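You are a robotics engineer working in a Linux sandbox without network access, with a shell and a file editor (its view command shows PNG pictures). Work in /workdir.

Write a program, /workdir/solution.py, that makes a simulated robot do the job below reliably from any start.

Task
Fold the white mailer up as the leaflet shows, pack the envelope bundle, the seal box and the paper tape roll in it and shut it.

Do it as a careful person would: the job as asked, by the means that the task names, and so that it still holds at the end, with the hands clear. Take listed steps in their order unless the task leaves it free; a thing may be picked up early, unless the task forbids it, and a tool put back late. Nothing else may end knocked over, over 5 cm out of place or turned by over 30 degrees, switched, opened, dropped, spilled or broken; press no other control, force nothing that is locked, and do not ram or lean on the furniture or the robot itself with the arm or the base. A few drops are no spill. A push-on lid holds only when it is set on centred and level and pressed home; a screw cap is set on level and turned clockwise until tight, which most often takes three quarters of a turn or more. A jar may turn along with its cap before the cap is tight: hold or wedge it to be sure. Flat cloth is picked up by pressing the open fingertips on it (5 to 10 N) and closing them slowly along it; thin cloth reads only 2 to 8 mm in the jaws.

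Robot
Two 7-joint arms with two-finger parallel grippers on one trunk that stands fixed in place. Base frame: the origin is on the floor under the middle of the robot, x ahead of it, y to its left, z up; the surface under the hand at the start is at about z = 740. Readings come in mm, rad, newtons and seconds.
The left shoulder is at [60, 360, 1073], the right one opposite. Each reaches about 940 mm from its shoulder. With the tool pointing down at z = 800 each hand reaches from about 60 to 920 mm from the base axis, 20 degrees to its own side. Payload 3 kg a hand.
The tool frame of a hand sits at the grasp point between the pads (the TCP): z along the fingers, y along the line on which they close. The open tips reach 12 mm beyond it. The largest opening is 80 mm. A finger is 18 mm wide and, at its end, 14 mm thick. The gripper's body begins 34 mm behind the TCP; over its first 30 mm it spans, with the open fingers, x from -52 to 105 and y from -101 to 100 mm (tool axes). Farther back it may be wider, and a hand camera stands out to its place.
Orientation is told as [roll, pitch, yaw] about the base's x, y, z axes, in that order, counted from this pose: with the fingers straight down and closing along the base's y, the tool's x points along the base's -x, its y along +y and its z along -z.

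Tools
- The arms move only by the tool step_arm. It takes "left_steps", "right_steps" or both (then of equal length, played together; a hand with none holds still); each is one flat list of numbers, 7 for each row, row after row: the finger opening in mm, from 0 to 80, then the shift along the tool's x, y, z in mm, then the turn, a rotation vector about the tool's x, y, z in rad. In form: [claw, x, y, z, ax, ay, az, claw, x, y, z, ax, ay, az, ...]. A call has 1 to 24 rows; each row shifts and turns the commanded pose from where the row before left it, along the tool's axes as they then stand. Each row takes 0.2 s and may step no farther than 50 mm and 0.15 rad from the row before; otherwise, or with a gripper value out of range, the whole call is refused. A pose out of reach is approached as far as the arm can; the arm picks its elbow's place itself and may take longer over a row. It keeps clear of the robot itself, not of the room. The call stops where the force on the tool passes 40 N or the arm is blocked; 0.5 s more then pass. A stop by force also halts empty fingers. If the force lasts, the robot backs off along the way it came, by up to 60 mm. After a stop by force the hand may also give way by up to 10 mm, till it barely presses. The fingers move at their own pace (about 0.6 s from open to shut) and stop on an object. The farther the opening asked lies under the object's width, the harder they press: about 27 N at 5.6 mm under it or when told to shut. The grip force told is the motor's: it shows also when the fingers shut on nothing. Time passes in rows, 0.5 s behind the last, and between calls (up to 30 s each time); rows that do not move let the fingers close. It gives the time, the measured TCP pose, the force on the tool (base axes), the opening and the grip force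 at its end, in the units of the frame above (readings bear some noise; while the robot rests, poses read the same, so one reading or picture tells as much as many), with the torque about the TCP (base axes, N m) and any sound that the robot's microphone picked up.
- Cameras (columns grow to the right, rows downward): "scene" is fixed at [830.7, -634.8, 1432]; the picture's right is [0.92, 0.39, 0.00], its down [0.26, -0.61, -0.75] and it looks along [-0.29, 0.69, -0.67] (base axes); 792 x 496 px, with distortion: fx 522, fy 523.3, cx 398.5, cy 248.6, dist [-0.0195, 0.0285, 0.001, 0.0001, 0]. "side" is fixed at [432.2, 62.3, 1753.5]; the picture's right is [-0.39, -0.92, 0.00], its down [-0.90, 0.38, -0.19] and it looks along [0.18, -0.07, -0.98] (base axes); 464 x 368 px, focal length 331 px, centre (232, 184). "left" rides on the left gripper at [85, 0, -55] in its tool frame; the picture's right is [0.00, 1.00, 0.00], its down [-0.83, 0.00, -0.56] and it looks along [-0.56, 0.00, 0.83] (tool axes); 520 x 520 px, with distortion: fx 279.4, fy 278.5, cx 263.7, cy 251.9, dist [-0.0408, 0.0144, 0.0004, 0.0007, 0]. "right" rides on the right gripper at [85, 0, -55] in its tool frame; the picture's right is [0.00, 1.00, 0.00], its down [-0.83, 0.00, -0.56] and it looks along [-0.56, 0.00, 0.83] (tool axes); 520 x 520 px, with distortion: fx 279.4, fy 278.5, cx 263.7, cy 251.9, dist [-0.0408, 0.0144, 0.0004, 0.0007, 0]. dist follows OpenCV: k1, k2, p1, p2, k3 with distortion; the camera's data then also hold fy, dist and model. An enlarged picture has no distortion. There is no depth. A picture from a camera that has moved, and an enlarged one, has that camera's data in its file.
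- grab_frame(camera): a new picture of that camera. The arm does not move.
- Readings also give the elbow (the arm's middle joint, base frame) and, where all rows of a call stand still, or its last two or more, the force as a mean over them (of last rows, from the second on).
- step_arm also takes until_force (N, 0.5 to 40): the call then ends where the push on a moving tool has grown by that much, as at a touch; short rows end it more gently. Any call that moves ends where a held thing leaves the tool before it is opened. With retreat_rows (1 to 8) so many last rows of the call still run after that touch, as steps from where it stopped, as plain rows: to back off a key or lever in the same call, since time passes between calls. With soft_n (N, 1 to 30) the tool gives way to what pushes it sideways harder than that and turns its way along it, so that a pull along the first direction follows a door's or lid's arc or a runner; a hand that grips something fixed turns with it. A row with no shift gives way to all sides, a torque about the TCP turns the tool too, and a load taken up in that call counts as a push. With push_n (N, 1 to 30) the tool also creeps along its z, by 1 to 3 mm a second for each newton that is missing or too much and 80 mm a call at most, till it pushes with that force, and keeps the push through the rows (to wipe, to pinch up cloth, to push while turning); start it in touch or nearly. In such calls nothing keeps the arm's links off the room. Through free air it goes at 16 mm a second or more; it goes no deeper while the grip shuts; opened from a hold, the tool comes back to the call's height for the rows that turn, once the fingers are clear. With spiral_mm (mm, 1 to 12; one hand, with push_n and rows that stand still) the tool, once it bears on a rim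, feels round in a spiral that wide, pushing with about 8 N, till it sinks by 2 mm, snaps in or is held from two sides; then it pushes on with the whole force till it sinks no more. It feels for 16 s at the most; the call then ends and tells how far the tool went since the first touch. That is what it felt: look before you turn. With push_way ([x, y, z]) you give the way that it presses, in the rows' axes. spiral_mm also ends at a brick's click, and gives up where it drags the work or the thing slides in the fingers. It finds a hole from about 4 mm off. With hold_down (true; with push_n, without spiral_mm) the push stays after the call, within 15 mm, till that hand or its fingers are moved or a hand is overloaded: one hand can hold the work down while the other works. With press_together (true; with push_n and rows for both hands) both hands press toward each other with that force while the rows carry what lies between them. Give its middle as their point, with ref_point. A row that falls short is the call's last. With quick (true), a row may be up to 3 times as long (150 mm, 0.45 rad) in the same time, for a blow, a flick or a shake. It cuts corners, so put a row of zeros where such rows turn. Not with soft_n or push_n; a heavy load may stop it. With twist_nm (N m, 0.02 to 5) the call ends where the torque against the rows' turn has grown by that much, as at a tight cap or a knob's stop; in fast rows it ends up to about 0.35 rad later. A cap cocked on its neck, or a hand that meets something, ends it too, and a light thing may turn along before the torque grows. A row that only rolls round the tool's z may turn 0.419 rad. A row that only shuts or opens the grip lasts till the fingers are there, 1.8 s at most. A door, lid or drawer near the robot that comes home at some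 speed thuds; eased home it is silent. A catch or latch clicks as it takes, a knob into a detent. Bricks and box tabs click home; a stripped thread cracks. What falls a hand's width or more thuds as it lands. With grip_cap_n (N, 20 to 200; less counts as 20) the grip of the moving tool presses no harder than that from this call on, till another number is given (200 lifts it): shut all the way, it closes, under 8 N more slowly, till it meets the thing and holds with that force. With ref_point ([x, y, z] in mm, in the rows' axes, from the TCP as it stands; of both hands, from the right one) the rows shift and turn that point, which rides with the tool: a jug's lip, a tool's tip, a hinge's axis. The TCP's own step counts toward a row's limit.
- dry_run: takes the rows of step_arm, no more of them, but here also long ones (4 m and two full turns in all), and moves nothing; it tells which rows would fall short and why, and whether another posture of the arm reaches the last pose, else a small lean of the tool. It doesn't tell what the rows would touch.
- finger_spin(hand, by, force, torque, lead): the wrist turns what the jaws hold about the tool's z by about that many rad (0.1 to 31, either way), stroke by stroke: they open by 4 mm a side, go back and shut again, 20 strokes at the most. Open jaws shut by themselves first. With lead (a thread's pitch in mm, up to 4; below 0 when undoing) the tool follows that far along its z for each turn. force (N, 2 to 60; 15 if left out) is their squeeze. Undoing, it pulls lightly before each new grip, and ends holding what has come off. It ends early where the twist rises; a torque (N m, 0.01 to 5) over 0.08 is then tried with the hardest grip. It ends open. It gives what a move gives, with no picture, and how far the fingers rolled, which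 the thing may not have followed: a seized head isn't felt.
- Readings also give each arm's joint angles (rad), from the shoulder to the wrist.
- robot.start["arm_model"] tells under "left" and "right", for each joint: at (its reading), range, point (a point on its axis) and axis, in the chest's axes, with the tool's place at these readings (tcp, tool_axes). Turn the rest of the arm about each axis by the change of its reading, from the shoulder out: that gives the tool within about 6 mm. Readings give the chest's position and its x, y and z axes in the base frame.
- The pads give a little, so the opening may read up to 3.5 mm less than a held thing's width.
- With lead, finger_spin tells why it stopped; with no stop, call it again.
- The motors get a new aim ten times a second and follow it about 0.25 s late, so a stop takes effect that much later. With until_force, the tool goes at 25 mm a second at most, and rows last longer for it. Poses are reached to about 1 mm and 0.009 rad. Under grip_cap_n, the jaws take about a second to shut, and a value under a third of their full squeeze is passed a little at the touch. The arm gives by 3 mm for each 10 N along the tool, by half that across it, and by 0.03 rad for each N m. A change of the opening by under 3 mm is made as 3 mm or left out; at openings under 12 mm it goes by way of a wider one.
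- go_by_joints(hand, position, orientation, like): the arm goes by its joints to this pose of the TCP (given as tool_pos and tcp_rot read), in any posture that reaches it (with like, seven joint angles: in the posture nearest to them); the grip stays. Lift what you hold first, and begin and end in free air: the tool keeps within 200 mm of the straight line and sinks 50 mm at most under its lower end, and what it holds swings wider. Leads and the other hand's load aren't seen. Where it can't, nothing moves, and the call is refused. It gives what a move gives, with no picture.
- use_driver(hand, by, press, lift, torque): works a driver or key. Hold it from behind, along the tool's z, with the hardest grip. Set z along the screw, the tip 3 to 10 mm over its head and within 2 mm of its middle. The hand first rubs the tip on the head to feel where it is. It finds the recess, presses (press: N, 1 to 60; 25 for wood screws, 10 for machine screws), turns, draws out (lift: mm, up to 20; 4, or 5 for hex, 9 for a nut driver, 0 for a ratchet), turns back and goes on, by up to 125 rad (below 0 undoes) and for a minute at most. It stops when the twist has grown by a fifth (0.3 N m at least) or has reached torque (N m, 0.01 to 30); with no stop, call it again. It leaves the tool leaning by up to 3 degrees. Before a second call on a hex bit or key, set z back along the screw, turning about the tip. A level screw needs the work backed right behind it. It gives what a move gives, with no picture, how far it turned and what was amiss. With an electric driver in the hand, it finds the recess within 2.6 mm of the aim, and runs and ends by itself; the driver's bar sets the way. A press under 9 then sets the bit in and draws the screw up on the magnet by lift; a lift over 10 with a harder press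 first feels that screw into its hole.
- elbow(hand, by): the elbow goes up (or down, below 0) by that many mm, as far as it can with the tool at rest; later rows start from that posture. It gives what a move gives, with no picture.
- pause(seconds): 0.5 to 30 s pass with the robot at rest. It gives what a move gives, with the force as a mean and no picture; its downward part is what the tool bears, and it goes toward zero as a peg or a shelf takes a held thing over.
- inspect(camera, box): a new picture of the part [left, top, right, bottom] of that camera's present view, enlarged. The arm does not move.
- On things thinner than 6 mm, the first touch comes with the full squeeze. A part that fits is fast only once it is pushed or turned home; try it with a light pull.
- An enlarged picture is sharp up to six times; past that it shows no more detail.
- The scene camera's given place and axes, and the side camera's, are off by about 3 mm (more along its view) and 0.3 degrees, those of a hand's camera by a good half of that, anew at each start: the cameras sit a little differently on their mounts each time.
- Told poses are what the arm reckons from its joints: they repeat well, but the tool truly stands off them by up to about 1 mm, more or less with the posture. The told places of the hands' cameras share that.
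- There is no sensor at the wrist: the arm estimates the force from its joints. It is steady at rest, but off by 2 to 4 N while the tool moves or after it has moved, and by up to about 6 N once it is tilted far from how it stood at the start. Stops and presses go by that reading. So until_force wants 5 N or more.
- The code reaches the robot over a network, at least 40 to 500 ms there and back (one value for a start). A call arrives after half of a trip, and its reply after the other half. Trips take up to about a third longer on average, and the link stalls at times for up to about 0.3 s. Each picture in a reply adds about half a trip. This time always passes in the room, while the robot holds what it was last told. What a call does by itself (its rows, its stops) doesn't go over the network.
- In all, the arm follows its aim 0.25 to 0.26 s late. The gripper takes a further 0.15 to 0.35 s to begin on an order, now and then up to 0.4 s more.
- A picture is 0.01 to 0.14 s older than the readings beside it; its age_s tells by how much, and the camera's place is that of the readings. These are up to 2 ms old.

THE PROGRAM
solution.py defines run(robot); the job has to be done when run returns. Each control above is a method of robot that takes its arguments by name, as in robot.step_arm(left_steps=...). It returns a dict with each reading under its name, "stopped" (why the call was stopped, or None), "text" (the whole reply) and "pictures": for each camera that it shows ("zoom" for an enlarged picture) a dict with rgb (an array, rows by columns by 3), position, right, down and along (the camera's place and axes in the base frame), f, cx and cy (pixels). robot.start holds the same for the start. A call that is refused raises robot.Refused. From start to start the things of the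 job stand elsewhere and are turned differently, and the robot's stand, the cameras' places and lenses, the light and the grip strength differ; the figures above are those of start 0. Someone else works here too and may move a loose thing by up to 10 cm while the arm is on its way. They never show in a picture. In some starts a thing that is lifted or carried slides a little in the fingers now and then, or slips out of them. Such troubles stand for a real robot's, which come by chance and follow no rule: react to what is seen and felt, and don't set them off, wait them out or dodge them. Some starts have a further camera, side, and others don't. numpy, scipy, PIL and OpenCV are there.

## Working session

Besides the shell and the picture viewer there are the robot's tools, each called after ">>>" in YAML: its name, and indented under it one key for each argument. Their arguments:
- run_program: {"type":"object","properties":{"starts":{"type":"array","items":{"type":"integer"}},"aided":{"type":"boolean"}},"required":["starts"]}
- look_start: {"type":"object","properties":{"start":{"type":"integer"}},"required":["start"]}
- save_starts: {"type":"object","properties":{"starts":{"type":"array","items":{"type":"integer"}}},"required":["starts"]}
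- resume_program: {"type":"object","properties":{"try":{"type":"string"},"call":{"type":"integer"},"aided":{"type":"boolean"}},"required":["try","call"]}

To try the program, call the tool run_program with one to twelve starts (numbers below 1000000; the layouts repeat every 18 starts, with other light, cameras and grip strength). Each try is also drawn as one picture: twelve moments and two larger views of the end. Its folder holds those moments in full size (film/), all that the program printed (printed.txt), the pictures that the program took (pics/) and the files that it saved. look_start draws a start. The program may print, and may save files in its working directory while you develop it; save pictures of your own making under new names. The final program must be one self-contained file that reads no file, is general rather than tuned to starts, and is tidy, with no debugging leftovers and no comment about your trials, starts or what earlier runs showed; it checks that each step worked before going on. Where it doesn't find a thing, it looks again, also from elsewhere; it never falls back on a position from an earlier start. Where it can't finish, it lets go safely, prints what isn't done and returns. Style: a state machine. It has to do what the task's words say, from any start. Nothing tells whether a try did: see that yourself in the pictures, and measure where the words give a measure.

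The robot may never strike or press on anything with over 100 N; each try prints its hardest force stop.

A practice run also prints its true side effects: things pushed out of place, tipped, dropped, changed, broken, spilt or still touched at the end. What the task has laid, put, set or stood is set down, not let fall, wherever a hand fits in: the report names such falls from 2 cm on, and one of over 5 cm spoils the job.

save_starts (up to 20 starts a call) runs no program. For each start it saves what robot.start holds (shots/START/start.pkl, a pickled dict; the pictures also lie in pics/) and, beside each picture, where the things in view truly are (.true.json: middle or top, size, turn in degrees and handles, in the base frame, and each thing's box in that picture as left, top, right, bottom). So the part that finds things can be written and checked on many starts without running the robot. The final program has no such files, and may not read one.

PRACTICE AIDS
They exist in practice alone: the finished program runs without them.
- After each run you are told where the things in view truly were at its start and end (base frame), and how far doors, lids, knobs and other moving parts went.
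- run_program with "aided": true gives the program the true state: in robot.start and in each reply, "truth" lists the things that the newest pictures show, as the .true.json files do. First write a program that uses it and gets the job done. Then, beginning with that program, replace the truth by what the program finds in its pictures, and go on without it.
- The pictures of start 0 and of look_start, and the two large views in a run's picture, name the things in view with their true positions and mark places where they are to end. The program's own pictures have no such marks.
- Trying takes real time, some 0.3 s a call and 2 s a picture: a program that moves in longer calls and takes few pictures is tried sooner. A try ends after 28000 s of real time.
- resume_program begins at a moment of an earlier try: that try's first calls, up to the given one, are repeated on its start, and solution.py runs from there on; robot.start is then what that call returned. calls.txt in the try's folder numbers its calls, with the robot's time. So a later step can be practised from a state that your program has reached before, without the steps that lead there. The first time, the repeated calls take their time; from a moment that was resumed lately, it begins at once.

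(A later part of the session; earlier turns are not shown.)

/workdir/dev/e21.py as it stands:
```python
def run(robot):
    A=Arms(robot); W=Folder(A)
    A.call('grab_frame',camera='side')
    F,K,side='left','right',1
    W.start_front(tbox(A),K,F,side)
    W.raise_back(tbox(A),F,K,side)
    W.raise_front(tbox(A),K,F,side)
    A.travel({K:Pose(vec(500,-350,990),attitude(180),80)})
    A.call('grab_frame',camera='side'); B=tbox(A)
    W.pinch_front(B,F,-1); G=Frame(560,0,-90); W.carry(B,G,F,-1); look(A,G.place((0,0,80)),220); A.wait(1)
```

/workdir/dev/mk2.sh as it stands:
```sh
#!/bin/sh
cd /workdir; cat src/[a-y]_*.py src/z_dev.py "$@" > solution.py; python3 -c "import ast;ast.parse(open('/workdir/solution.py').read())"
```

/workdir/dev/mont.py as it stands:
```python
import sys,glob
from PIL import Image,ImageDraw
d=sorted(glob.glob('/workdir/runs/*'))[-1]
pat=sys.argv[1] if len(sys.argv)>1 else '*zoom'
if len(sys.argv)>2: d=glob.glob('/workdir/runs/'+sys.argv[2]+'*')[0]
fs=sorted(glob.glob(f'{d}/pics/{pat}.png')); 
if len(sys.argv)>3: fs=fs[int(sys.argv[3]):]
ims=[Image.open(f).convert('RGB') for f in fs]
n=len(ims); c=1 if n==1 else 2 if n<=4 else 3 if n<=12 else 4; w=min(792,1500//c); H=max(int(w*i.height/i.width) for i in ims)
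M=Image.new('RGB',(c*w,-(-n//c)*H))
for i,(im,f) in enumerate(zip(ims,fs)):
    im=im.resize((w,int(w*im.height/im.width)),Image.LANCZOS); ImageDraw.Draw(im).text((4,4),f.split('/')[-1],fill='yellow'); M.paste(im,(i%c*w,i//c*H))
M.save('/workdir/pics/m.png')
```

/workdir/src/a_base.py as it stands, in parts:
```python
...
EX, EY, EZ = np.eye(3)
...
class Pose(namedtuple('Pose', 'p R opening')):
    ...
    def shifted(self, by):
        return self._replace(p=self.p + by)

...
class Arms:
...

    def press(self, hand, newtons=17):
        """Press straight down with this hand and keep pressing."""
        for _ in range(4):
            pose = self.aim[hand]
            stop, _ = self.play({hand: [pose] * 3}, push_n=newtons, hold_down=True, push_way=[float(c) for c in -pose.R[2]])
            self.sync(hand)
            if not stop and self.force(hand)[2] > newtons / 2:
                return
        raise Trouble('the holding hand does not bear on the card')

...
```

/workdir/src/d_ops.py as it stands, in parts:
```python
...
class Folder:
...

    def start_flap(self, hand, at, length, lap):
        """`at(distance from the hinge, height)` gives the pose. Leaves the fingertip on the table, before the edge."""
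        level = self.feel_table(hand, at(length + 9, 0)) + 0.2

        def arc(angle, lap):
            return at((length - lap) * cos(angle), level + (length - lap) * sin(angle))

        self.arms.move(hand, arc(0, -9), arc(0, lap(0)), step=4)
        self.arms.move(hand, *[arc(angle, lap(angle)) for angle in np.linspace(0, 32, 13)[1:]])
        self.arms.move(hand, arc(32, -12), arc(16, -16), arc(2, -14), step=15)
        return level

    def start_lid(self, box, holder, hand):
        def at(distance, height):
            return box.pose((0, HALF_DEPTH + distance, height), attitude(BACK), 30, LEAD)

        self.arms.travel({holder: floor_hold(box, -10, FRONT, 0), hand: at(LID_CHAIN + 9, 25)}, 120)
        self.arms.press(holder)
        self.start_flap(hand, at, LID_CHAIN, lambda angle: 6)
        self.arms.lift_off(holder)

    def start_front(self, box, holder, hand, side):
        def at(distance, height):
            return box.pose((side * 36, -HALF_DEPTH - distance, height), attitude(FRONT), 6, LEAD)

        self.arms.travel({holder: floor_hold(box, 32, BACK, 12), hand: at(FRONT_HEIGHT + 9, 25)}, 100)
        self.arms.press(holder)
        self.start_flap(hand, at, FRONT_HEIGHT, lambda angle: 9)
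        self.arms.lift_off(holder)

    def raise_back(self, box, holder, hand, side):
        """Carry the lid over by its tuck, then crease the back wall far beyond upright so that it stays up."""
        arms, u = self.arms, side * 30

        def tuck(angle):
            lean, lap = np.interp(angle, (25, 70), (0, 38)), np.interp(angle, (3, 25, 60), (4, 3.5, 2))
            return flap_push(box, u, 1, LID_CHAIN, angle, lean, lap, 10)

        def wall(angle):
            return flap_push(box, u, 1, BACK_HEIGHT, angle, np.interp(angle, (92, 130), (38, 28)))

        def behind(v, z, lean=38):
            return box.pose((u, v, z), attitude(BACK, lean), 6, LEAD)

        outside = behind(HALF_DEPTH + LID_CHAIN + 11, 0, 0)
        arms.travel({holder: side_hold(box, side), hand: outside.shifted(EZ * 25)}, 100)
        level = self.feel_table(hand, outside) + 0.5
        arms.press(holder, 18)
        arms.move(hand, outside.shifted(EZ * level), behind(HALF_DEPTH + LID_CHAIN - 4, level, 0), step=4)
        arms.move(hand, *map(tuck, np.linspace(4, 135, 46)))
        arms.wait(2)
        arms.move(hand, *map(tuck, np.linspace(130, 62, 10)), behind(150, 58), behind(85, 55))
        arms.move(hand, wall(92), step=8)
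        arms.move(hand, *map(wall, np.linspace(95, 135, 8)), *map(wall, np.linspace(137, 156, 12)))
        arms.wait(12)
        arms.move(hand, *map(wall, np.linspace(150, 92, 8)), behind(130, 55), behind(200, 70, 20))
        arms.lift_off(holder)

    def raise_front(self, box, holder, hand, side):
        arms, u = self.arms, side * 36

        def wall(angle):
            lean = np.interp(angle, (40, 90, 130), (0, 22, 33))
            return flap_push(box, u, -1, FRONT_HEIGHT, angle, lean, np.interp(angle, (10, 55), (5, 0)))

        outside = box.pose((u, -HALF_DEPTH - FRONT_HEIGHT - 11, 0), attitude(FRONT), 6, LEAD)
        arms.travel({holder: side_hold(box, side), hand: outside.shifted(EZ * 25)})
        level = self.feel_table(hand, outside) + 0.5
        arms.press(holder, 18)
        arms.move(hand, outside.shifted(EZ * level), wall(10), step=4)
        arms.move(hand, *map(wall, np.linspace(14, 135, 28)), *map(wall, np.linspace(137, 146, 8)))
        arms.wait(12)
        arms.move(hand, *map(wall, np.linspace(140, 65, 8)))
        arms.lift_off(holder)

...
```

>>> resume_program:
  try: "030_start0"
  call: 26
  aided: true

```text
start 0: the program crashed; ended at 160 s after 43 calls; force stops 3, the hardest at 43 N; side effects: none; picture: runs/031_start0/film.png
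truly, at the start (base frame, mm): white mailer middle [577.0, 17.0, 742.0], turned -116.0 degrees; envelope bundle middle [601.0, 285.0, 748.0], turned -61.0 degrees; white mailer inside top [580.0, 15.0, 743.0], turned -116.0 degrees; seal box middle [458.0, 253.0, 748.0], turned 26.0 degrees; paper tape roll middle [612.0, -287.0, 748.0], turned 27.0 degrees; white mailer right inner wall middle [497.0, -149.0, 742.0], turned to -0.0 degrees (shut 90.0, open 0.0); white mailer right wall top middle [512.0, -118.0, 742.0], turned to -0.0 degrees (shut 90.0, open 0.0); white mailer right outer wall middle [527.0, -87.0, 742.0], turned to -0.0 degrees (shut 90.0, open 0.0); white mailer left inner wall middle [657.0, 182.0, 741.0], turned to -0.0 degrees (shut 90.0, open 0.0); white mailer right back ear middle [606.0, -111.0, 741.0], turned to 0.0 degrees (shut 90.0, open 0.0); white mailer left wall top middle [642.0, 152.0, 741.0], turned to -0.0 degrees (shut 90.0, open 0.0); white mailer right front ear middle [459.0, -40.0, 742.0], turned to 0.0 degrees (shut 90.0, open 0.0); white mailer left front ear middle [548.0, 145.0, 742.0], turned to -0.0 degrees (shut 90.0, open 0.0); white mailer right lid wing middle [683.0, -140.0, 741.0], turned to 0.0 degrees (shut 90.0, open 0.0); gusset envelope left flap middle [599.0, -381.0, 741.0], turned to -0.0 degrees (shut 90.0, open 0.0); white mailer left outer wall middle [627.0, 120.0, 742.0], turned to -0.0 degrees (shut 90.0, open 0.0)
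truly, at the end (base frame, mm): white mailer middle [593.0, -3.0, 741.0], turned 177.0 degrees; envelope bundle middle [601.0, 285.0, 748.0], turned -61.0 degrees; white mailer inside top [593.0, -7.0, 743.0], turned 177.0 degrees; seal box middle [458.0, 253.0, 748.0], turned 26.0 degrees; paper tape roll middle [684.0, -314.0, 748.0], turned 25.0 degrees; white mailer front wall middle [597.0, 72.0, 761.0], turned to 39.9 degrees (shut 90.0, open 0.0); white mailer right front ear middle [495.0, 77.0, 760.0], turned to -0.9 degrees (shut 90.0, open 0.0); white mailer right lid wing middle [496.0, -42.0, 854.0], turned to 0.0 degrees (shut 90.0, open 0.0); white mailer right outer wall middle [479.0, 3.0, 742.0], turned to 0.0 degrees (shut 90.0, open 0.0); white mailer left front ear middle [700.0, 66.0, 761.0], turned to 0.2 degrees (shut 90.0, open 0.0); white mailer right inner wall middle [410.0, 7.0, 741.0], turned to 0.2 degrees (shut 90.0, open 0.0); white mailer right wall top middle [444.0, 5.0, 742.0], turned to -0.2 degrees (shut 90.0, open 0.0); white mailer right back ear middle [489.0, -57.0, 771.0], turned to -21.7 degrees (shut 90.0, open 0.0); white mailer tuck flap middle [592.0, -35.0, 931.0], turned to 1.3 degrees (shut 90.0, open 0.0); white mailer lid middle [591.0, -47.0, 854.0], turned to 9.2 degrees (shut 90.0, open 0.0); white mailer back wall middle [591.0, -55.0, 773.0], turned to 89.4 degrees (shut 90.0, open 0.0)
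truly, parts that move: white mailer right inner wall turns from 90 (shut) to 0 (open) degrees: -0 at the start, -0 to 0.5 on the way, 0.2 at the end; white mailer right wall top turns from 90 (shut) to 0 (open) degrees: -0 at the start, -0.5 to 0.1 on the way, -0.2 at the end; white mailer right outer wall turns from 90 (shut) to 0 (open) degrees: -0 at the start, -0.6 to 0.1 on the way, 0 at the end; white mailer left inner wall turns from 90 (shut) to 0 (open) degrees: -0 at the start, -0 to -0 on the way, 0 at the end; white mailer right back ear turns from 90 (shut) to 0 (open) degrees: 0 at the start, -43.3 to 0.3 on the way, -21.7 at the end; white mailer left wall top turns from 90 (shut) to 0 (open) degrees: -0 at the start, -0 to -0 on the way, 0 at the end; white mailer right front ear turns from 90 (shut) to 0 (open) degrees: 0 at the start, -0.9 to 0.7 on the way, -0.9 at the end; white mailer left front ear turns from 90 (shut) to 0 (open) degrees: -0 at the start, -0 to 0.3 on the way, 0.2 at the end
Traceback (most recent call last):
  File "solution.py", line 537, in run
    A.travel({K:Pose(vec(500,-350,990),attitude(180),80)})
    ~~~~~~~~^^^^^^^^^^^^^^^^^^^^^^^^^^^^^^^^^^^^^^^^^^^^^^
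  File "solution.py", line 211, in travel
    self.settle(goals)
    ~~~~~~~~~~~^^^^^^^
  File "solution.py", line 179, in settle
    raise Trouble('a place is out of reach')
<run_path>.Trouble: a place is out of reach
```

```bash
cd /workdir && dev/L 60
```

```text
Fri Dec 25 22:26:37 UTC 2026
/workdir/runs/031_start0
[2] 49s start_front:381 L[555 185 776]F[2 1 0]o6 R[590  26 760]F[-1  2  0]o80 | ([591.0, 52.0, 742.0], 180.0, 0) l=4  
[3] 50s start_front:381 L[555 185 776]F[1 2 0]o6 R[592  28 759]F[-1  1  1]o80 | ([591.0, 52.0, 742.0], 180.0, 0) l=4  
[4] 51s start_front:382 R[592  27 756]F[-5  0 17]o80 | ([592.0, 52.0, 741.0], 180.0, 0) l=4  
[5] 52s feel_table:325 L[554 184 757]F[1 1 0]o6 | ([592.0, 52.0, 741.0], 180.0, 0) l=4  
[6] 54s feel_table:326 L[555 184 752]F[1 1 0]o6 | ([592.0, 53.0, 741.0], 180.0, 0) l=4  
[7] 55s feel_table:326 L[554 185 757]F[ 1  0 -1]o6 | ([592.0, 53.0, 741.0], 180.0, 0) l=4  
[8] 57s start_flap:363 L[556 175 752]F[2 0 0]o6 | ([593.0, 48.0, 741.0], -179.0, 0) l=4 STOP stopped in row 7 (right hand): the force on the tool passed its limit at 40 N (the readings are from after the 
[9] 58s start_flap:363 L[555 168 752]F[1 2 1]o6 | ([593.0, 44.0, 742.0], -179.0, 0) l=4  
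[10] 62s start_flap:364 L[555 159 780]F[ 1  0 -1]o6 | ([593.0, 44.0, 741.0], -179.0, 0) l=4  
[11] 63s start_flap:365 L[556 190 754]F[ 1  0 -2]o6 | ([593.0, 44.0, 741.0], -179.0, 0) l=4  
[12] 64s start_front:384 R[593  27 796]F[0 1 1]o80 | ([593.0, 44.0, 741.0], -179.0, 0) l=4  
[13] 69s raise_back:401 L[418  41 759]F[0 0 1]o70 R[ 569 -247  776]F[-1  1  0]o5 | ([593.0, 44.0, 741.0], -179.0, 0) l=4  
[14] 70s raise_back:401 L[418  41 760]F[ 0  0 -1]o70 R[ 568 -248  777]F[-1  1  0]o5 | ([593.0, 44.0, 741.0], -179.0, 0) l=4  
[15] 71s feel_table:325 R[ 568 -248  757]F[-1  1  1]o5 | ([593.0, 44.0, 741.0], -179.0, 0) l=4  
[16] 73s feel_table:326 R[ 568 -248  752]F[-1  2  2]o5 | ([593.0, 44.0, 741.0], -179.0, 0) l=4  
[17] 74s feel_table:326 R[ 568 -248  757]F[-2  1 -1]o5 | ([593.0, 44.0, 741.0], -179.0, 0) l=4  
[18] 75s raise_back:403 L[418  41 756]F[-1  5 19]o70 | ([593.0, 44.0, 742.0], -179.0, 0) l=4  
[19] 77s raise_back:404 R[ 569 -236  752]F[ 0 -5  1]o5 | ([593.0, 45.0, 742.0], -179.0, 0) l=4  
[20] 83s raise_back:405 R[566 -91 940]F[-1  0  2]o5 | ([593.0, 45.0, 742.0], -179.0, 0) bw=54 l=22 tf=5  
[21] 88s raise_back:405 R[562 124 892]F[-3  2  3]o5 | ([593.0, 45.0, 742.0], -179.0, 0) bw=122 l=17 tf=3  
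[22] 91s raise_back:406  | ([593.0, 45.0, 742.0], -179.0, 0) bw=122 l=17 tf=3  
[23] 95s raise_back:407 R[565 -55 797]F[-2  1  2]o5 | ([593.0, 45.0, 742.0], -179.0, 0) bw=70 l=10  
[24] 96s raise_back:408 R[564 -22 797]F[-3 -1  0]o5 | ([593.0, 45.0, 742.0], -179.0, 0) bw=92 l=9  
[25] 101s raise_back:409 R[564  23 777]F[ -9 -11  21]o5 | ([593.0, 47.0, 741.0], -178.0, 0) bw=146 lbe=-18 l=9 rbe=-18  
[26] 114s raise_back:410  | ([593.0, 47.0, 741.0], -178.0, 0) bw=152 lbe=-43 l=9 rbe=-43  
[27] 117s raise_back:411 R[ 567 -168  817]F[-2  2 -1]o5 | ([593.0, 47.0, 742.0], -178.0, 0) bw=92 lbe=-22 l=9 rbe=-22  
[28] 118s raise_back:412 L[418  41 789]F[ 1 -1  0]o70 | ([593.0, 47.0, 741.0], -178.0, 0) bw=92 lbe=-22 l=9 rbe=-22  
[29] 124s raise_front:422 L[552 181 777]F[1 0 0]o6 R[419  41 760]F[-3  0  2]o70 | ([593.0, 47.0, 741.0], -178.0, 0) bw=92 l=9 rbe=-22  
[30] 124s raise_front:422 L[552 181 777]F[2 0 0]o6 R[419  41 760]F[-3  0  2]o70 | ([593.0, 47.0, 741.0], -178.0, 0) bw=92 l=9 rbe=-22  
[31] 126s raise_front:422 L[552 181 776]F[1 0 1]o6 R[418  41 760]F[-2  1  2]o70 | ([593.0, 47.0, 741.0], -178.0, 0) bw=92 l=9 rbe=-22  
[32] 126s feel_table:325 L[552 180 758]F[1 0 0]o6 | ([593.0, 47.0, 741.0], -178.0, 0) bw=92 l=9 rbe=-22  
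[33] 128s feel_table:326 L[552 180 752]F[1 1 1]o6 | ([593.0, 47.0, 741.0], -178.0, 0) bw=92 l=9 rbe=-22  
[34] 129s feel_table:326 L[552 180 757]F[ 1  1 -1]o6 | ([593.0, 47.0, 741.0], -178.0, 0) bw=92 l=9 rbe=-22  
[35] 131s raise_front:424 R[418  41 756]F[-4 -4 18]o70 | ([593.0, 47.0, 742.0], -178.0, 0) bw=92 l=9 rbe=-22  
[36] 133s raise_front:425 L[553 168 752]F[ 2 10  2]o6 | ([593.0, 46.0, 742.0], -179.0, 0) bw=92 l=9 rbe=-22  
[37] 138s raise_front:426 L[556  88 810]F[-7  3 38]o7 | ([591.0, 20.0, 741.0], 174.0, 0) bw=92 fw=92 l=9 rbe=-22  
[38] 139s raise_front:426 L[557  86 809]F[ 0 -1 -1]o6 | ([593.0, -3.0, 741.0], 177.0, 0) bw=90 fw=50 l=9 rbe=-22 STOP stopped in row 2 (left hand): the force on the tool passed its limit at 43 N (the readings are from after the  
[39] 142s raise_front:426 L[557  69 777]F[ 0  0 -1]o6 | ([593.0, -3.0, 741.0], 177.0, 0) bw=90 fw=42 l=9 rbe=-22  
[40] 155s raise_front:427  | ([593.0, -3.0, 741.0], 177.0, 0) bw=90 fw=42 l=9 rbe=-22  
[41] 157s raise_front:428 L[554 134 798]F[-1 -1 -1]o6 | ([593.0, -3.0, 741.0], 177.0, 0) bw=89 fw=40 l=9 rbe=-22  
[42] 158s raise_front:429 R[419  40 795]F[-2  2  2]o70 | ([593.0, -3.0, 741.0], 177.0, 0) bw=89 fw=40 l=9 rbe=-22  
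[43] 160s  R[419  40 910]F[-2  1 -1]o70 | ([593.0, -3.0, 741.0], 177.0, 0) bw=89 fw=40 l=9 rbe=-22  
Traceback (most recent call last):
  File "solution.py", line 537, in run
    A.travel({K:Pose(vec(500,-350,990),attitude(180),80)})
    ~~~~~~~~^^^^^^^^^^^^^^^^^^^^^^^^^^^^^^^^^^^^^^^^^^^^^^
  File "solution.py", line 211, in travel
    self.settle(goals)
    ~~~~~~~~~~~^^^^^^^
  File "solution.py", line 179, in settle
    raise Trouble('a place is out of reach')
<run_path>.Trouble: a place is out of reach
```

```bash
cd /workdir && cat dev/ops.py; cat dev/e13.py; grep -n "def hold" -A12 dev/lib.py
```

```text
def cs(d): return np.cos(rad(d)),np.sin(rad(d))
def leaning(out,lean):
    c,s=cs(lean); return frame(-c*EZ-s*out,out)
def W(B,c,R,o,at=(0,0,0)):
    return (B.P(c-R@V(*at)),B.R@R,o)
LEAD=(-9,0,11.5)
def heading(h,R):
    a=deg(np.arctan2(R[1,0],R[0,0])); lo=95 if h=='right' else -95
    return (a-lo)%360+lo
def travel(b,goals,z=150,**k):
    # up, across (turning the way the wrist allows), down
    ways={}
    for h,(p,R,o) in goals.items():
        p0,R0=b.p[h],b.R[h]; a0,a1=heading(h,R0),heading(h,R); top=TZ+z
        q0,q1=V(*p0[:2],max(p0[2],top)),V(*p[:2],max(p[2],top)); w=[(q0,R0)] if q0[2]>p0[2]+1 else []
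        L0,L1=rot(EZ,-a0)@R0,rot(EZ,-a1)@R
        for t in (.34,.67,1): w.append((q0+(q1-q0)*t,rot(EZ,a0+(a1-a0)*t)@L0@Rot.from_rotvec(rvec(L0.T@L1)*t).as_matrix(),o))
        if q1[2]>p[2]+1: w.append((p,R,o))
        ways[h]=w
    return b.go(**ways,step=45,**k)
def press_pose(B,c,out,lean,o=80,up=4): return W(B,V(c[0],c[1],2.3+up),leaning(out,lean),o,(9,0,11.5))
def nick(b,h,B,side,out,hinge,edge,lap,top,o):
    R=leaning(out,0); L=edge-hinge
    b.mv(h,W(B,side+out*(edge+9)+5*EZ,R,o,LEAD))
    b.mv(h,W(B,side+out*(edge+9)-5*EZ,R,o,LEAD),until_force=6); z0=b.p[h][2]-TZ-11.5+.2
    at=lambda a,d:W(B,side+out*(hinge+(L-d)*cs(a)[0])+EZ*(z0+(L-d)*cs(a)[1]),R,o,LEAD)
    b.mv(h,at(0,-9),at(0,lap),step=4); b.show('in',[h])
    b.mv(h,*[at(a,lap) for a in np.linspace(0,top,13)[1:]]); b.show('up',[h]); b.truth()
    b.mv(h,at(top,-12),at(top/2,-14),at(0,-12),step=15); b.truth()
    return z0
def swing(B,side,out,hinge,L,a,lean,o,deep=11,lap=0):
    c,s=cs(a); R=leaning(out,lean); d=c*out+s*EZ; n=s*out-c*EZ; H=side+out*hinge+1.15*(EZ+n)
    return W(B,H+(L-lap)*d+deep*(R[:,2] if a+lean<90 else -d),R,o,LEAD)

def release(b,h,up=25):
    p=b.p[h]; r=b.mv(h,(p+40*EZ,)); b.sync(h)
    if r['stopped']: b.mv(h,(p+40*EZ,)); b.sync(h)
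    return r
def pinch_pose(B,u,s,lean,o,z=42,wall=90):
    R=rot(EX,90-wall)@leaning(s*EX,lean)
    return W(B,V(u,-51.5,1.15)+rot(EX,90-wall)@V(0,0,z),R,o)
def ear_pose(B,s,w,a,wall=88,rho=None,gap=0,up=0):
    c,sn=cs(a); d=V(s*c,-w*sn,0); n=V(s*sn,w*c,0); H=V(s*79.9,w*(51.5+50*cs(wall)[0]),0)
    lean=np.interp(a,(15,80),(42,24)) if w>0 else 0
    R=leaning(-EY,lean); r=rho or np.interp(a,(10,90),(33,42))
    z=np.interp(a,(15,80),(51,46)); first=(9*w,s*53.5,-4)
    if a<=90: return W(B,H+r*d+(1.15+gap)*n+(z+up)*EZ,R,80,first)
    second=(-9*w,s*53.5,11.5); e=R@(V(*second)-first)
    r=np.interp(a,(90,160),(42-w*e[1],25))
    return W(B,H+r*d+(1.15+gap)*n+(z+e[2]+up)*EZ,R,80,second)
def side_pose(B,s,u,z,v,o,t=0,pad=False):
    R=rot(EY,s*t)@leaning(-EY,0)
    return W(B,V(s*u,v,z),R,o,(0,s*(o/2+(0 if pad else 13.5)),11.5))
def side_nick(b,h,B,s,v=-34,lap=5,top=30):
    S=lambda u,z:side_pose(B,s,u,z,v,0)
    travel(b,{h:S(226,30)},z=130); b.mv(h,S(226,5))
    b.mv(h,S(226,-5),until_force=6); z0=b.p[h][2]-TZ-11.5+.2
    at=lambda a,d:S(83.3+(131.2-d)*cs(a)[0],z0+(131.2-d)*cs(a)[1])
    b.mv(h,at(0,-9),at(0,lap),step=4); b.show('in'); b.truth()
    b.mv(h,*[at(a,lap+a/10) for a in np.linspace(0,top,13)[1:]]); b.show('up'); b.truth()
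    b.mv(h,at(top,-12),at(top/2,-16),at(0,-14),step=15); b.truth()
    return z0
def run(robot):
    b=Bot(robot); B=Box((649,-23),-174)
    F,K=('left','right') if B.R[1,1]<0 else ('right','left'); near=EX*np.sign(-B.R[0,0])
    side=near*30; b.truth(b.call('grab_frame',camera='side'))
    tip=lambda a:swing(B,side,EY,51.5,219.5,a,38,6,10,2)
    b.mv(K,*[tip(a) for a in np.linspace(92,135,10)]); b.show('135'); b.truth()
    b.call('pause',seconds=3)
    b.mv(K,*[tip(a) for a in np.linspace(130,62,10)]); b.truth()
    b.mv(K,W(B,side+V(0,150,58),leaning(EY,38),6,LEAD)); b.truth()
    b.mv(K,W(B,side+V(0,85,55),leaning(EY,38),6,LEAD),step=15); b.show('85'); b.truth()
    b.mv(K,swing(B,side,EY,51.5,63.1,92,38,6),step=8); b.show('92'); b.truth()
    for a0,a1 in ((92,135),(135,146),(146,155)):
        b.mv(K,*[swing(B,side,EY,51.5,63.1,a,np.interp(a,(92,130),(38,28)),6) for a in np.linspace(a0,a1,8)]); b.show(f'a{a1}'); b.truth()
    look(b,B.P(0,0,50),w=170); b.call('pause',seconds=12); b.truth()
    b.mv(K,*[swing(B,side,EY,51.5,63.1,a,np.interp(a,(92,130),(38,28)),6) for a in np.linspace(150,92,8)],W(B,side+V(0,130,55),leaning(EY,38),6,LEAD)); b.truth()
    release(b,F); b.truth(b.call('grab_frame',camera='side')); b.truth(look(b,B.P(0,0,80),w=220))
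81:def hold(b,h,n=12,**k):
82-    R=b.R[h]; r=b.mv(h,(None,),(None,),(None,),push_n=n,hold_down=True,push_way=list(map(float,R.T@-EZ)),**k); b.sync(h); return r
```

```bash
cd /workdir && for r in 017 018 019 020 021; do echo == $r; head -24 runs/${r}_*/log.txt | cut -c1-190; done 2>/dev/null | head -90
```

```text
== 017
   T: ([558.0, -100.0, 741.0], -93.0, 0) {}
  STOP stopped in row 1 (left hand): the force on the tool changed by as much as was asked; the commanded pose now li
[2] t5.0 touch l p[ 558.3 -100.3  755.1] err[0. 0. 0.] rerr[0. 0. 0.] F[-0.3  0.4  0. ] o80.1
   T: ([558.0, -101.0, 741.0], -93.0, 0) {}
[5] t7.8 drag (578, -100) 4 l p[577.7 -99.6 755.1] err[-0.3  0.4  1. ] rerr[ 0.  -0.2 -0. ] F[0.6 0.7 1.1] o80.1
   T: ([560.0, -101.0, 741.0], -93.0, 0) {}
[7] t10.0 drag (558, -100) 10 l p[557.7 -99.4 755.2] err[-0.3  0.6  1.1] rerr[-0.  -0.1  0.1] F[-0.2 -0.7  1.4] o79.8
   T: ([554.0, -102.0, 741.0], -93.0, 0) {}
[9] t12.3 drag (588, -100) 10 l p[588.1 -99.4 755. ] err[0.1 0.6 0.9] rerr[ 0.  -0.1 -0. ] F[1.  0.5 1.6] o80.1
   T: ([564.0, -103.0, 741.0], -93.0, 0) {}
[11] t14.5 drag (568, -100) 20 l p[ 567.3 -100.1  755.1] err[-0.7 -0.1  2. ] rerr[ 0.  -0.1 -0. ] F[1.9 0.1 4. ] o79.8
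   T: ([560.0, -103.0, 741.0], -93.0, 0) {}
   T: ([560.0, -103.0, 741.0], -93.0, 0) {}
  STOP stopped in row 1 (right hand): the force on the tool changed by as much as was asked; the commanded pose now l
[15] t21.0 touch l p[553.9 -32.9 754.8] err[ 0.3 -0.2  0.1] rerr[-0.  -0.1 -0. ] F[-2.9  3.2 13.6] o80.1
[15] t21.0 touch r p[ 521.4 -336.6  751.6] err[0. 0. 0.] rerr[0. 0. 0.] F[-1.  -0.8  3.3] o0.0
[16] t22.9 in r p[ 524.5 -327.7  751.9] err[ 1.1 -3.3 -0.2] rerr[-0.2 -0.1 -0.2] F[ -0.4 -11.2  -0.8] o0.0
   T: ([562.0, -103.0, 741.0], -93.0, 0) {}
[17] t24.4 a6 r p[ 524.4 -326.4  766. ] err[ 1.  -2.7  0.7] rerr[-0.2 -0.2 -0.2] F[ 0.9 -8.4  0.1] o0.0
   T: ([562.0, -103.0, 741.0], -93.0, 0) {'riw': 5.5, 'row': 0.8, 'rwt': 5.6}
[18] t26.1 a15 r p[ 524.6 -321.7  785. ] err[ 1.  -1.6  0.2] rerr[-0.1 -0.2 -0.2] F[-0.5 -4.8  0.6] o0.0
   T: ([562.0, -103.0, 741.0], -93.0, 0) {'riw': 10.9, 'row': 4.0, 'rwt': 11.3}
[19] t28.2 a30 r p[ 525.1 -308.1  815.5] err[ 0.9 -0.6  0.3] rerr[-0.1 -0.2 -0.1] F[ 1.2 -2.8 -0.1] o0.0
   T: ([562.0, -103.0, 741.0], -93.0, 0) {'riw': 13.6, 'row': 16.0, 'rwt': 14.5}
== 018
   T: ([558.0, -100.0, 741.0], -93.0, 0) {}
   T: ([558.0, -100.0, 741.0], -93.0, 0) {}
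[3] t5.6 held l p[ 557.7 -100.1  755.1] err[0. 0. 0.] rerr[0. 0. 0.] F[-1.   2.6  5.1] o80.1
[4] t7.9 drag (578, -100) 3 l p[ 577.9 -100.6  755.1] err[-0.1 -0.6  0. ] rerr[ 0.  -0.  -0.2] F[-2.4  0.5  5.5] o80.1
   T: ([570.0, -101.0, 741.0], -93.0, 0) {}
[5] t9.4 held l p[ 577.9 -100.6  755. ] err[0. 0. 0.] rerr[0. 0. 0.] F[-2.6 -0.5  6.7] o80.1
[6] t11.1 drag (558, -100) 6 l p[560.2 -98.7 755. ] err[2.2 1.3 0. ] rerr[-0.  -0.1  0.4] F[4.5 0.6 5.9] o80.1
   T: ([562.0, -101.0, 741.0], -93.0, 0) {}
[7] t12.6 held l p[559.7 -98.5 755.1] err[0. 0. 0.] rerr[0. 0. 0.] F[ 3.9 -0.8  4.8] o80.1
[8] t14.4 drag (588, -100) 10 l p[ 585.7 -100.8  755.1] err[-2.3 -0.8  0. ] rerr[-0.   0.2 -0.3] F[-4.1  1.5  7.4] o80.1
   T: ([575.0, -103.0, 741.0], -91.0, 0) {}
[9] t15.9 held l p[ 586.4 -101.3  755. ] err[0. 0. 0.] rerr[0. 0. 0.] F[-4.8  2.7 10.7] o79.8
[10] t18.2 drag (568, -100) 5 l p[570.9 -99.  754.8] err[ 2.9  1.  -0.2] rerr[-0.   0.   0.5] F[ 5.8  0.3 10.9] o79.8
   T: ([567.0, -102.0, 741.0], -94.0, 0) {}
   T: ([567.0, -102.0, 741.0], -94.0, 0) {}
  STOP stopped in row 1 (right hand): the force on the tool changed by as much as was asked; the commanded pose now l
[15] t26.1 touch l p[528.1 -29.8 754.9] err[ 0.1 -0.1  0. ] rerr[0. 0. 0.] F[-3.5  3.9 16. ] o79.8
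[15] t26.1 touch r p[ 525.3 -335.6  751.9] err[0. 0. 0.] rerr[0. 0. 0.] F[-1.2  1.1  1. ] o0.0
[16] t27.9 in r p[ 526.5 -327.6  752.2] err[-0.  -4.9 -0.2] rerr[-0.3  0.1 -0.3] F[-0.4 -7.9  0.6] o0.0
   T: ([564.0, -103.0, 741.0], -93.0, 0) {}
[17] t31.4 a30 r p[ 528.2 -304.2  814. ] err[ 0.3 -0.9  0. ] rerr[-0.4 -0.1 -0.3] F[ 0.4 -3.2  1.7] o0.0
   T: ([564.0, -103.0, 741.0], -93.0, 0) {'riw': 16.3, 'row': 9.7, 'rwt': 24.7}
[18] t33.7 a45 r p[ 529.8 -282.2  838.5] err[0.5 0.5 0. ] rerr[-0.3 -0.1 -0.2] F[0.3 0.2 0.7] o0.0
   T: ([564.0, -103.0, 741.0], -93.0, 0) {'riw': 1.4, 'rwt': 6.4}
== 019
   T: ([564.0, -103.0, 741.0], -93.0, 0) {'riw': 1.4, 'rwt': 6.4}
[1] t46.9 down r p[ 546.3 -369.1  752.9] err[ 1.2 -0.2  0.4] rerr[-0.1 -0.3 -0.1] F[ 0.6 -0.1  1.7] o49.6
[2] t48.8 in r p[ 546.3 -357.6  753. ] err[ 0.6 -1.7  0.5] rerr[-0.1 -0.3 -0.3] F[ 1.4 -5.5 -0.1] o48.7
   T: ([564.0, -104.0, 741.0], -93.0, 0) {'riw': 1.8, 'rwt': 6.6}
[3] t50.9 a25 r p[ 547.  -341.5  797.8] err[ 0.5 -0.4  0.8] rerr[-0.1 -0.3 -0.1] F[ 1.5 -2.3  0.5] o49.3
   T: ([564.0, -104.0, 741.0], -93.0, 0) {'riw': 12.7, 'row': 7.3, 'rwt': 22.6}
[4] t53.0 a45 r p[ 548.6 -314.   832.4] err[0.7 0.1 0.1] rerr[-0.2 -0.3  0. ] F[-1.  -1.7  0.2] o49.3
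   T: ([564.0, -104.0, 741.0], -93.0, 0) {'riw': 16.1, 'row': 22.9, 'rwt': 28.1}
[5] t55.1 a60 r p[ 549.7 -286.3  850.5] err[ 0.3 -0.   0.6] rerr[-0.1 -0.3 -0.1] F[-0.1 -0.6  0.6] o49.3
   T: ([564.0, -104.0, 741.0], -93.0, 0) {'riw': 16.7, 'row': 35.3, 'rwt': 33.2}
[6] t57.2 a72 r p[ 551.2 -262.   858.2] err[ 0.5 -0.3  0.6] rerr[-0.1 -0.3  0. ] F[-0.5 -1.2  1.5] o49.3
   T: ([564.0, -104.0, 741.0], -93.0, 0) {'riw': 16.6, 'row': 45.4, 'rwt': 38.8}
[9] t60.3 u112 r p[ 551.  -254.7  836.8] err[-0.1 -0.4  0.8] rerr[ 0.3 -0.1 -0.1] F[0.1 1.  2.1] o49.3
   T: ([564.0, -104.0, 741.0], -93.0, 0) {'riw': 15.9, 'row': 33.6, 'rwt': 68.2}
[10] t62.1 u100 r p[ 552.2 -243.   820.1] err[ 0.5 -0.3  1. ] rerr[ 0.1 -0.2  0.1] F[-1.   0.3  1.6] o49.6
   T: ([564.0, -104.0, 741.0], -93.0, 0) {'riw': 15.3, 'row': 30.8, 'rwt': 87.4}
[11] t64.0 u80 r p[ 552.9 -223.1  813.4] err[ 0.2 -0.4  0.4] rerr[ 0.2 -0.1 -0.1] F[-0.8 -1.   2.1] o49.3
   T: ([564.0, -104.0, 741.0], -93.0, 0) {'riw': 13.8, 'row': 41.4, 'rwt': 96.4}
[12] t65.9 u60 r p[ 554.2 -203.5  812.3] err[ 0.4 -0.7  1.3] rerr[-0.  -0.1 -0.1] F[-2.  -2.7  4.7] o49.8
   T: ([564.0, -104.0, 741.0], -93.0, 0) {'riw': 11.1, 'row': 52.0, 'rwt': 100.0}
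[13] t67.8 u35 r p[ 555.7 -180.8  821.7] err[ 0.6 -3.  10.7] rerr[-1.1  0.1 -0.3] F[-6.7 -6.2 24. ] o49.6
   T: ([564.0, -104.0, 741.0], -93.0, 0) {'riw': 6.0, 'row': 74.4, 'rwt': 97.4}
[14] t69.3 u24 r p[ 556.2 -174.2  822.9] err[ 0.6 -7.4 11.9] rerr[-1.4  0.2 -0.5] F[ -8.5 -15.4  26.3] o51.0
   T: ([564.0, -104.0, 741.0], -93.0, 0) {'riw': 5.0, 'row': 79.7, 'rwt': 97.4}
== 020
   T: ([645.0, -19.0, 741.0], -175.0, 0) {}
   T: ([646.0, -20.0, 741.0], -175.0, 0) {}
  STOP stopped in row 1 (right hand): the force on the tool changed by as much as was asked; the commanded pose now l
[6] t9.1 in r p[ 669.8 -297.5  752.8] err[ 0.9 -5.5 -0. ] rerr[-0.2  0.1 -0. ] F[-0.2 -9.7  2. ] o30.1
[7] t12.1 up r p[ 666.2 -260.8  865.6] err[ 0.1 -1.2 -0.3] rerr[ 0.  0. -0.] F[ 0.8 -3.3 -0.1] o30.0
   T: ([646.0, -20.0, 741.0], -175.0, 0) {'bw': 12.0, 'l': 24.3, 'tf': 7.7}
   T: ([646.0, -20.0, 741.0], -175.0, 0) {'l': 4.7}
   T: ([646.0, -20.0, 742.0], -175.0, 0) {'l': 4.7}
[11] t21.0 held l p[606.9 111.6 762.2] err[-1.6  0.3 -9.3] rerr[ 0.1  0.1 -0. ] F[-2.8 -1.   0.8] o20.2
[11] t21.0 held r p[648.9 -45.1 756.6] err[0. 0. 0.] rerr[0. 0. 0.] F[-6.5 -3.5 17.7] o80.0
  STOP stopped in row 1 (left hand): the force on the tool passed its limit at 40 N (the readings are from after the 
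  STOP stopped in row 1 (left hand): the force on the tool changed by as much as was asked; the commanded pose now li
[14] t24.9 in l p[600.2  91.2 752.6] err[ 0.1 -0.2 -0.2] rerr[0.1 0.  0.1] F[-0.7 -0.4 -0.7] o6.6
[15] t27.9 up l p[600.9  82.8 781.5] err[ 0.1 -0.4 -0.2] rerr[ 0.1  0.  -0. ] F[-0.9 -1.9 -1.4] o6.6
```

```bash
cd /workdir && python3 - <<'E'
s=open('src/a_base.py').read()
s=s.replace("def press(self, hand, newtons=17):","def press(self, hand, newtons=23):")
open('src/a_base.py','w').write(s)
s=open('src/d_ops.py').read()
s=s.replace("arms.press(holder, 18)","arms.press(holder)")
s=s.replace("def start_flap(self, hand, at, length, lap):","def start_flap(self, hand, at, length, lap, top=32):")
s=s.replace("np.linspace(0, 32, 13)[1:]])","np.linspace(0, top, 13)[1:]])")
s=s.replace("arc(32, -12), arc(16, -16), arc(2, -14)","arc(top, -12), arc(top / 2, -16), arc(2, -14)")
s=s.replace("FRONT_HEIGHT, lambda angle: 9)","FRONT_HEIGHT, lambda angle: 5.5, 45)")
s=s.replace("np.interp(angle, (10, 55), (5, 0))","np.interp(angle, (16, 55), (4, 0))")
s=s.replace("outside.shifted(EZ * level), wall(10), step=4)","outside.shifted(EZ * level), wall(16), step=4)")
s=s.replace("np.linspace(14, 135, 28)","np.linspace(19, 135, 27)")
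open('src/d_ops.py','w').write(s)
E
sed -i 's/vec(500,-350,990),attitude(180)/vec(500,-350,990),attitude(270)/' dev/e21.py; dev/mk2.sh dev/e21.py
```

```text
(no output)
```

>>> resume_program:
  try: "030_start0"
  call: 26
  aided: true

```text
start 0: the program ran to its end; ended at 180 s after 51 calls; force stops 0; side effects: post box front is still touched; picture: runs/032_start0/film.png
truly, at the start (base frame, mm): white mailer middle [577.0, 17.0, 742.0], turned -116.0 degrees; envelope bundle middle [601.0, 285.0, 748.0], turned -61.0 degrees; white mailer inside top [580.0, 15.0, 743.0], turned -116.0 degrees; seal box middle [458.0, 253.0, 748.0], turned 26.0 degrees; paper tape roll middle [612.0, -287.0, 748.0], turned 27.0 degrees; white mailer right inner wall middle [497.0, -149.0, 742.0], turned to -0.0 degrees (shut 90.0, open 0.0); white mailer right wall top middle [512.0, -118.0, 742.0], turned to -0.0 degrees (shut 90.0, open 0.0); white mailer right outer wall middle [527.0, -87.0, 742.0], turned to -0.0 degrees (shut 90.0, open 0.0); white mailer left inner wall middle [657.0, 182.0, 741.0], turned to -0.0 degrees (shut 90.0, open 0.0); white mailer right back ear middle [606.0, -111.0, 741.0], turned to 0.0 degrees (shut 90.0, open 0.0); white mailer left wall top middle [642.0, 152.0, 741.0], turned to -0.0 degrees (shut 90.0, open 0.0); white mailer right front ear middle [459.0, -40.0, 742.0], turned to 0.0 degrees (shut 90.0, open 0.0); white mailer left front ear middle [548.0, 145.0, 742.0], turned to -0.0 degrees (shut 90.0, open 0.0); white mailer right lid wing middle [683.0, -140.0, 741.0], turned to 0.0 degrees (shut 90.0, open 0.0); gusset envelope left flap middle [599.0, -381.0, 741.0], turned to -0.0 degrees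 (shut 90.0, open 0.0); white mailer left outer wall middle [627.0, 120.0, 742.0], turned to -0.0 degrees (shut 90.0, open 0.0)
truly, at the end (base frame, mm): white mailer middle [561.0, -1.0, 742.0], turned -90.0 degrees; envelope bundle middle [601.0, 285.0, 748.0], turned -61.0 degrees; white mailer inside top [565.0, -1.0, 743.0], turned -90.0 degrees; seal box middle [458.0, 253.0, 748.0], turned 26.0 degrees; paper tape roll middle [684.0, -314.0, 748.0], turned 25.0 degrees; white mailer left front ear middle [509.0, 102.0, 772.0], turned to -0.9 degrees (shut 90.0, open 0.0); white mailer front wall middle [509.0, -1.0, 773.0], turned to 88.4 degrees (shut 90.0, open 0.0); white mailer left outer wall middle [561.0, 114.0, 742.0], turned to 0.0 degrees (shut 90.0, open 0.0); white mailer left wall top middle [561.0, 149.0, 742.0], turned to 0.0 degrees (shut 90.0, open 0.0); white mailer back wall middle [615.0, -1.0, 773.0], turned to 86.1 degrees (shut 90.0, open 0.0); white mailer left back ear middle [622.0, 100.0, 771.0], turned to -19.4 degrees (shut 90.0, open 0.0); white mailer left lid wing middle [613.0, 94.0, 854.0], turned to 0.3 degrees (shut 90.0, open 0.0); white mailer lid middle [613.0, -1.0, 854.0], turned to 9.3 degrees (shut 90.0, open 0.0); white mailer left inner wall middle [561.0, 183.0, 742.0], turned to -0.0 degrees (shut 90.0, open 0.0); white mailer right front ear middle [508.0, -103.0, 772.0], turned to -0.9 degrees (shut 90.0, open 0.0); white mailer tuck flap middle [605.0, -1.0, 931.0], turned to 1.3 degrees (shut 90.0, open 0.0)
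truly, parts that move: white mailer right inner wall turns from 90 (shut) to 0 (open) degrees: -0 at the start, -0 to 0.6 on the way, 0.3 at the end; white mailer right wall top turns from 90 (shut) to 0 (open) degrees: -0 at the start, -0.4 to -0 on the way, -0.4 at the end; white mailer right outer wall turns from 90 (shut) to 0 (open) degrees: -0 at the start, -1.5 to 0.4 on the way, 0.4 at the end; white mailer left inner wall turns from 90 (shut) to 0 (open) degrees: -0 at the start, -0 to -0 on the way, -0 at the end; white mailer right back ear turns from 90 (shut) to 0 (open) degrees: 0 at the start, -39.6 to 0.2 on the way, -19.4 at the end; white mailer left wall top turns from 90 (shut) to 0 (open) degrees: -0 at the start, -0 to -0 on the way, 0 at the end; white mailer right front ear turns from 90 (shut) to 0 (open) degrees: 0 at the start, -14.7 to 0 on the way, -0.9 at the end; white mailer left front ear turns from 90 (shut) to 0 (open) degrees: -0 at the start, -14.7 to -0 on the way, -0.9 at the end
```

```bash
cd /workdir && dev/L 70 | grep -v feel_table
```

```text
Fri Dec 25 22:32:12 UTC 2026
/workdir/runs/032_start0
[2] 49s start_front:381 L[555 185 776]F[2 1 0]o6 R[590  26 760]F[-1  2  0]o80 | ([591.0, 52.0, 742.0], 180.0, 0) l=4  
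[3] 50s start_front:381 L[555 184 776]F[2 1 0]o6 R[592  27 759]F[-1  1  1]o80 | ([591.0, 52.0, 742.0], 180.0, 0) l=4  
[4] 51s start_front:382 R[592  27 755]F[-6 -2 22]o80 | ([591.0, 52.0, 741.0], 180.0, 0) l=4  
[8] 57s start_flap:363 L[555 176 752]F[ 1 12  2]o5 | ([592.0, 53.0, 741.0], 180.0, 0) l=4  
[9] 60s start_flap:364 L[556 158 796]F[-1 13  5]o6 | ([592.0, 52.0, 741.0], 180.0, 0) fw=43 l=4  
[10] 62s start_flap:365 L[555 190 755]F[2 1 1]o6 | ([592.0, 52.0, 741.0], 180.0, 0) fw=17 l=4  
[11] 63s start_front:384 R[591  27 784]F[ 0  3 -2]o80 | ([592.0, 51.0, 742.0], 180.0, 0) fw=17 l=4  
[12] 68s raise_back:401 L[417  51 761]F[0 0 0]o70 R[ 564 -240  776]F[-1  0  2]o5 | ([592.0, 51.0, 742.0], 180.0, 0) fw=17 l=4  
[13] 69s raise_back:401 L[417  51 760]F[0 0 0]o70 R[ 562 -240  776]F[-1  1  1]o5 | ([592.0, 51.0, 742.0], 180.0, 0) fw=17 l=4  
[17] 74s raise_back:403 L[417  51 756]F[-2  5 22]o70 | ([592.0, 51.0, 742.0], 180.0, 0) fw=17 l=4  
[18] 76s raise_back:404 R[ 563 -228  753]F[-1 -7  1]o5 | ([592.0, 52.0, 742.0], -180.0, 0) fw=17 l=4  
[19] 81s raise_back:405 R[562 -84 941]F[-2  0  0]o5 | ([592.0, 52.0, 742.0], -180.0, 0) bw=54 fw=17 l=23 tf=5  
[20] 86s raise_back:405 R[563 131 893]F[-1  0  4]o5 | ([592.0, 52.0, 742.0], -180.0, 0) bw=121 fw=17 l=19 tf=3  
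[21] 89s raise_back:406  | ([592.0, 52.0, 742.0], -180.0, 0) bw=121 fw=17 l=19 tf=3  
[22] 93s raise_back:407 R[562 -48 799]F[0 0 0]o5 | ([592.0, 52.0, 742.0], -180.0, 0) bw=70 l=10  
[23] 95s raise_back:408 R[562 -13 798]F[-3  1  2]o5 | ([592.0, 52.0, 741.0], -180.0, 0) bw=93 fw=17 l=9  
[24] 100s raise_back:409 R[563  31 778]F[ -8 -10  18]o5 | ([592.0, 54.0, 741.0], -179.0, 0) bw=146 fw=17 lbe=-17 l=10 rbe=-17  
[25] 112s raise_back:410  | ([592.0, 54.0, 741.0], -179.0, 0) bw=151 fw=17 lbe=-40 l=10 rbe=-40  
[26] 116s raise_back:411 R[ 562 -161  818]F[ 0  2 -1]o5 | ([592.0, 54.0, 742.0], -179.0, 0) bw=92 fw=17 lbe=-19 l=9 rbe=-19  
[27] 116s raise_back:412 L[417  51 788]F[ 2  0 -1]o70 | ([592.0, 54.0, 741.0], -179.0, 0) bw=91 fw=17 lbe=-19 l=9 rbe=-19  
[28] 122s raise_front:422 L[553 188 776]F[2 1 0]o6 R[418  52 761]F[-2  3 -1]o70 | ([592.0, 54.0, 741.0], -179.0, 0) bw=91 fw=17 l=9 rbe=-19  
[29] 123s raise_front:422 L[553 188 776]F[2 1 0]o6 R[418  52 761]F[-2  3 -1]o70 | ([592.0, 54.0, 741.0], -179.0, 0) bw=91 fw=17 l=9 rbe=-19  
[30] 124s raise_front:422 L[554 189 777]F[0 0 0]o6 R[417  51 760]F[-2  3 -1]o70 | ([592.0, 54.0, 741.0], -179.0, 0) bw=91 fw=17 l=9 rbe=-19  
[34] 129s raise_front:424 R[417  51 756]F[-6 -3 23]o70 | ([592.0, 54.0, 742.0], -179.0, 0) bw=91 fw=17 l=9 rbe=-19  
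[35] 132s raise_front:425 L[554 173 758]F[0 7 1]o6 | ([593.0, 52.0, 741.0], -180.0, 0) bw=91 fw=18 l=9 rbe=-19  
[36] 137s raise_front:426 L[555  92 793]F[ 1  3 -1]o6 | ([593.0, 52.0, 742.0], -180.0, 0) bw=91 fw=122 l=9 rbe=-19  
[37] 140s raise_front:426 L[555  77 780]F[-2  7  8]o6 | ([593.0, 51.0, 741.0], 180.0, 0) bw=91 fw=142 lbe=-19 lfe=-9 l=9 rbe=-19 rfe=-9  
[38] 153s raise_front:427  | ([593.0, 51.0, 741.0], 180.0, 0) bw=91 fw=144 lbe=-19 lfe=-15 l=9 rbe=-19 rfe=-15  
[39] 156s raise_front:428 L[554 141 797]F[ 0  0 -1]o6 | ([593.0, 52.0, 742.0], 180.0, 0) bw=91 fw=86 l=9 rbe=-19  
[40] 157s raise_front:429 R[417  51 787]F[-2  3 -2]o70 | ([593.0, 51.0, 741.0], 180.0, 0) bw=91 fw=86 l=9 rbe=-19  
[41] 162s  R[ 501 -350  989]F[ 0  2 -1]o80 | ([593.0, 51.0, 741.0], 180.0, 0) bw=91 fw=86 l=9 rbe=-19  
[42] 162s  R[ 501 -350  990]F[ 0  2 -1]o80 | ([593.0, 51.0, 741.0], 180.0, 0) bw=91 fw=86 l=9 rbe=-19  
[44] 168s pinch_front:434 L[646 125 833]F[0 0 1]o50 | ([593.0, 51.0, 741.0], 180.0, 0) bw=91 fw=86 lbe=-19 l=9  
[45] 169s pinch_front:434 L[647 126 833]F[0 0 0]o50 | ([593.0, 51.0, 741.0], 180.0, 0) bw=91 fw=86 lbe=-19 l=9  
[46] 172s pinch_front:435 L[648 104 786]F[1 0 0]o20 | ([593.0, 51.0, 741.0], 180.0, 0) bw=88 fw=86 lbe=-19 l=9  
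[47] 173s pinch_front:436 L[648 104 786]F[1 0 0]o3 | ([593.0, 51.0, 742.0], -180.0, 0) bw=88 fw=88 lbe=-19 l=9  
[48] 178s carry:446 L[508  54 786]F[2 0 0]o3 | ([561.0, -1.0, 742.0], -90.0, 0) bw=86 fw=88 lbe=-19 l=9  
[51] 180s   | ([561.0, -1.0, 742.0], -90.0, 0) bw=86 fw=88 lbe=-19 l=9  
```

```bash
cd /workdir && python3 dev/mont.py '*zoom' 032 -1
```

```text
(no output)
```

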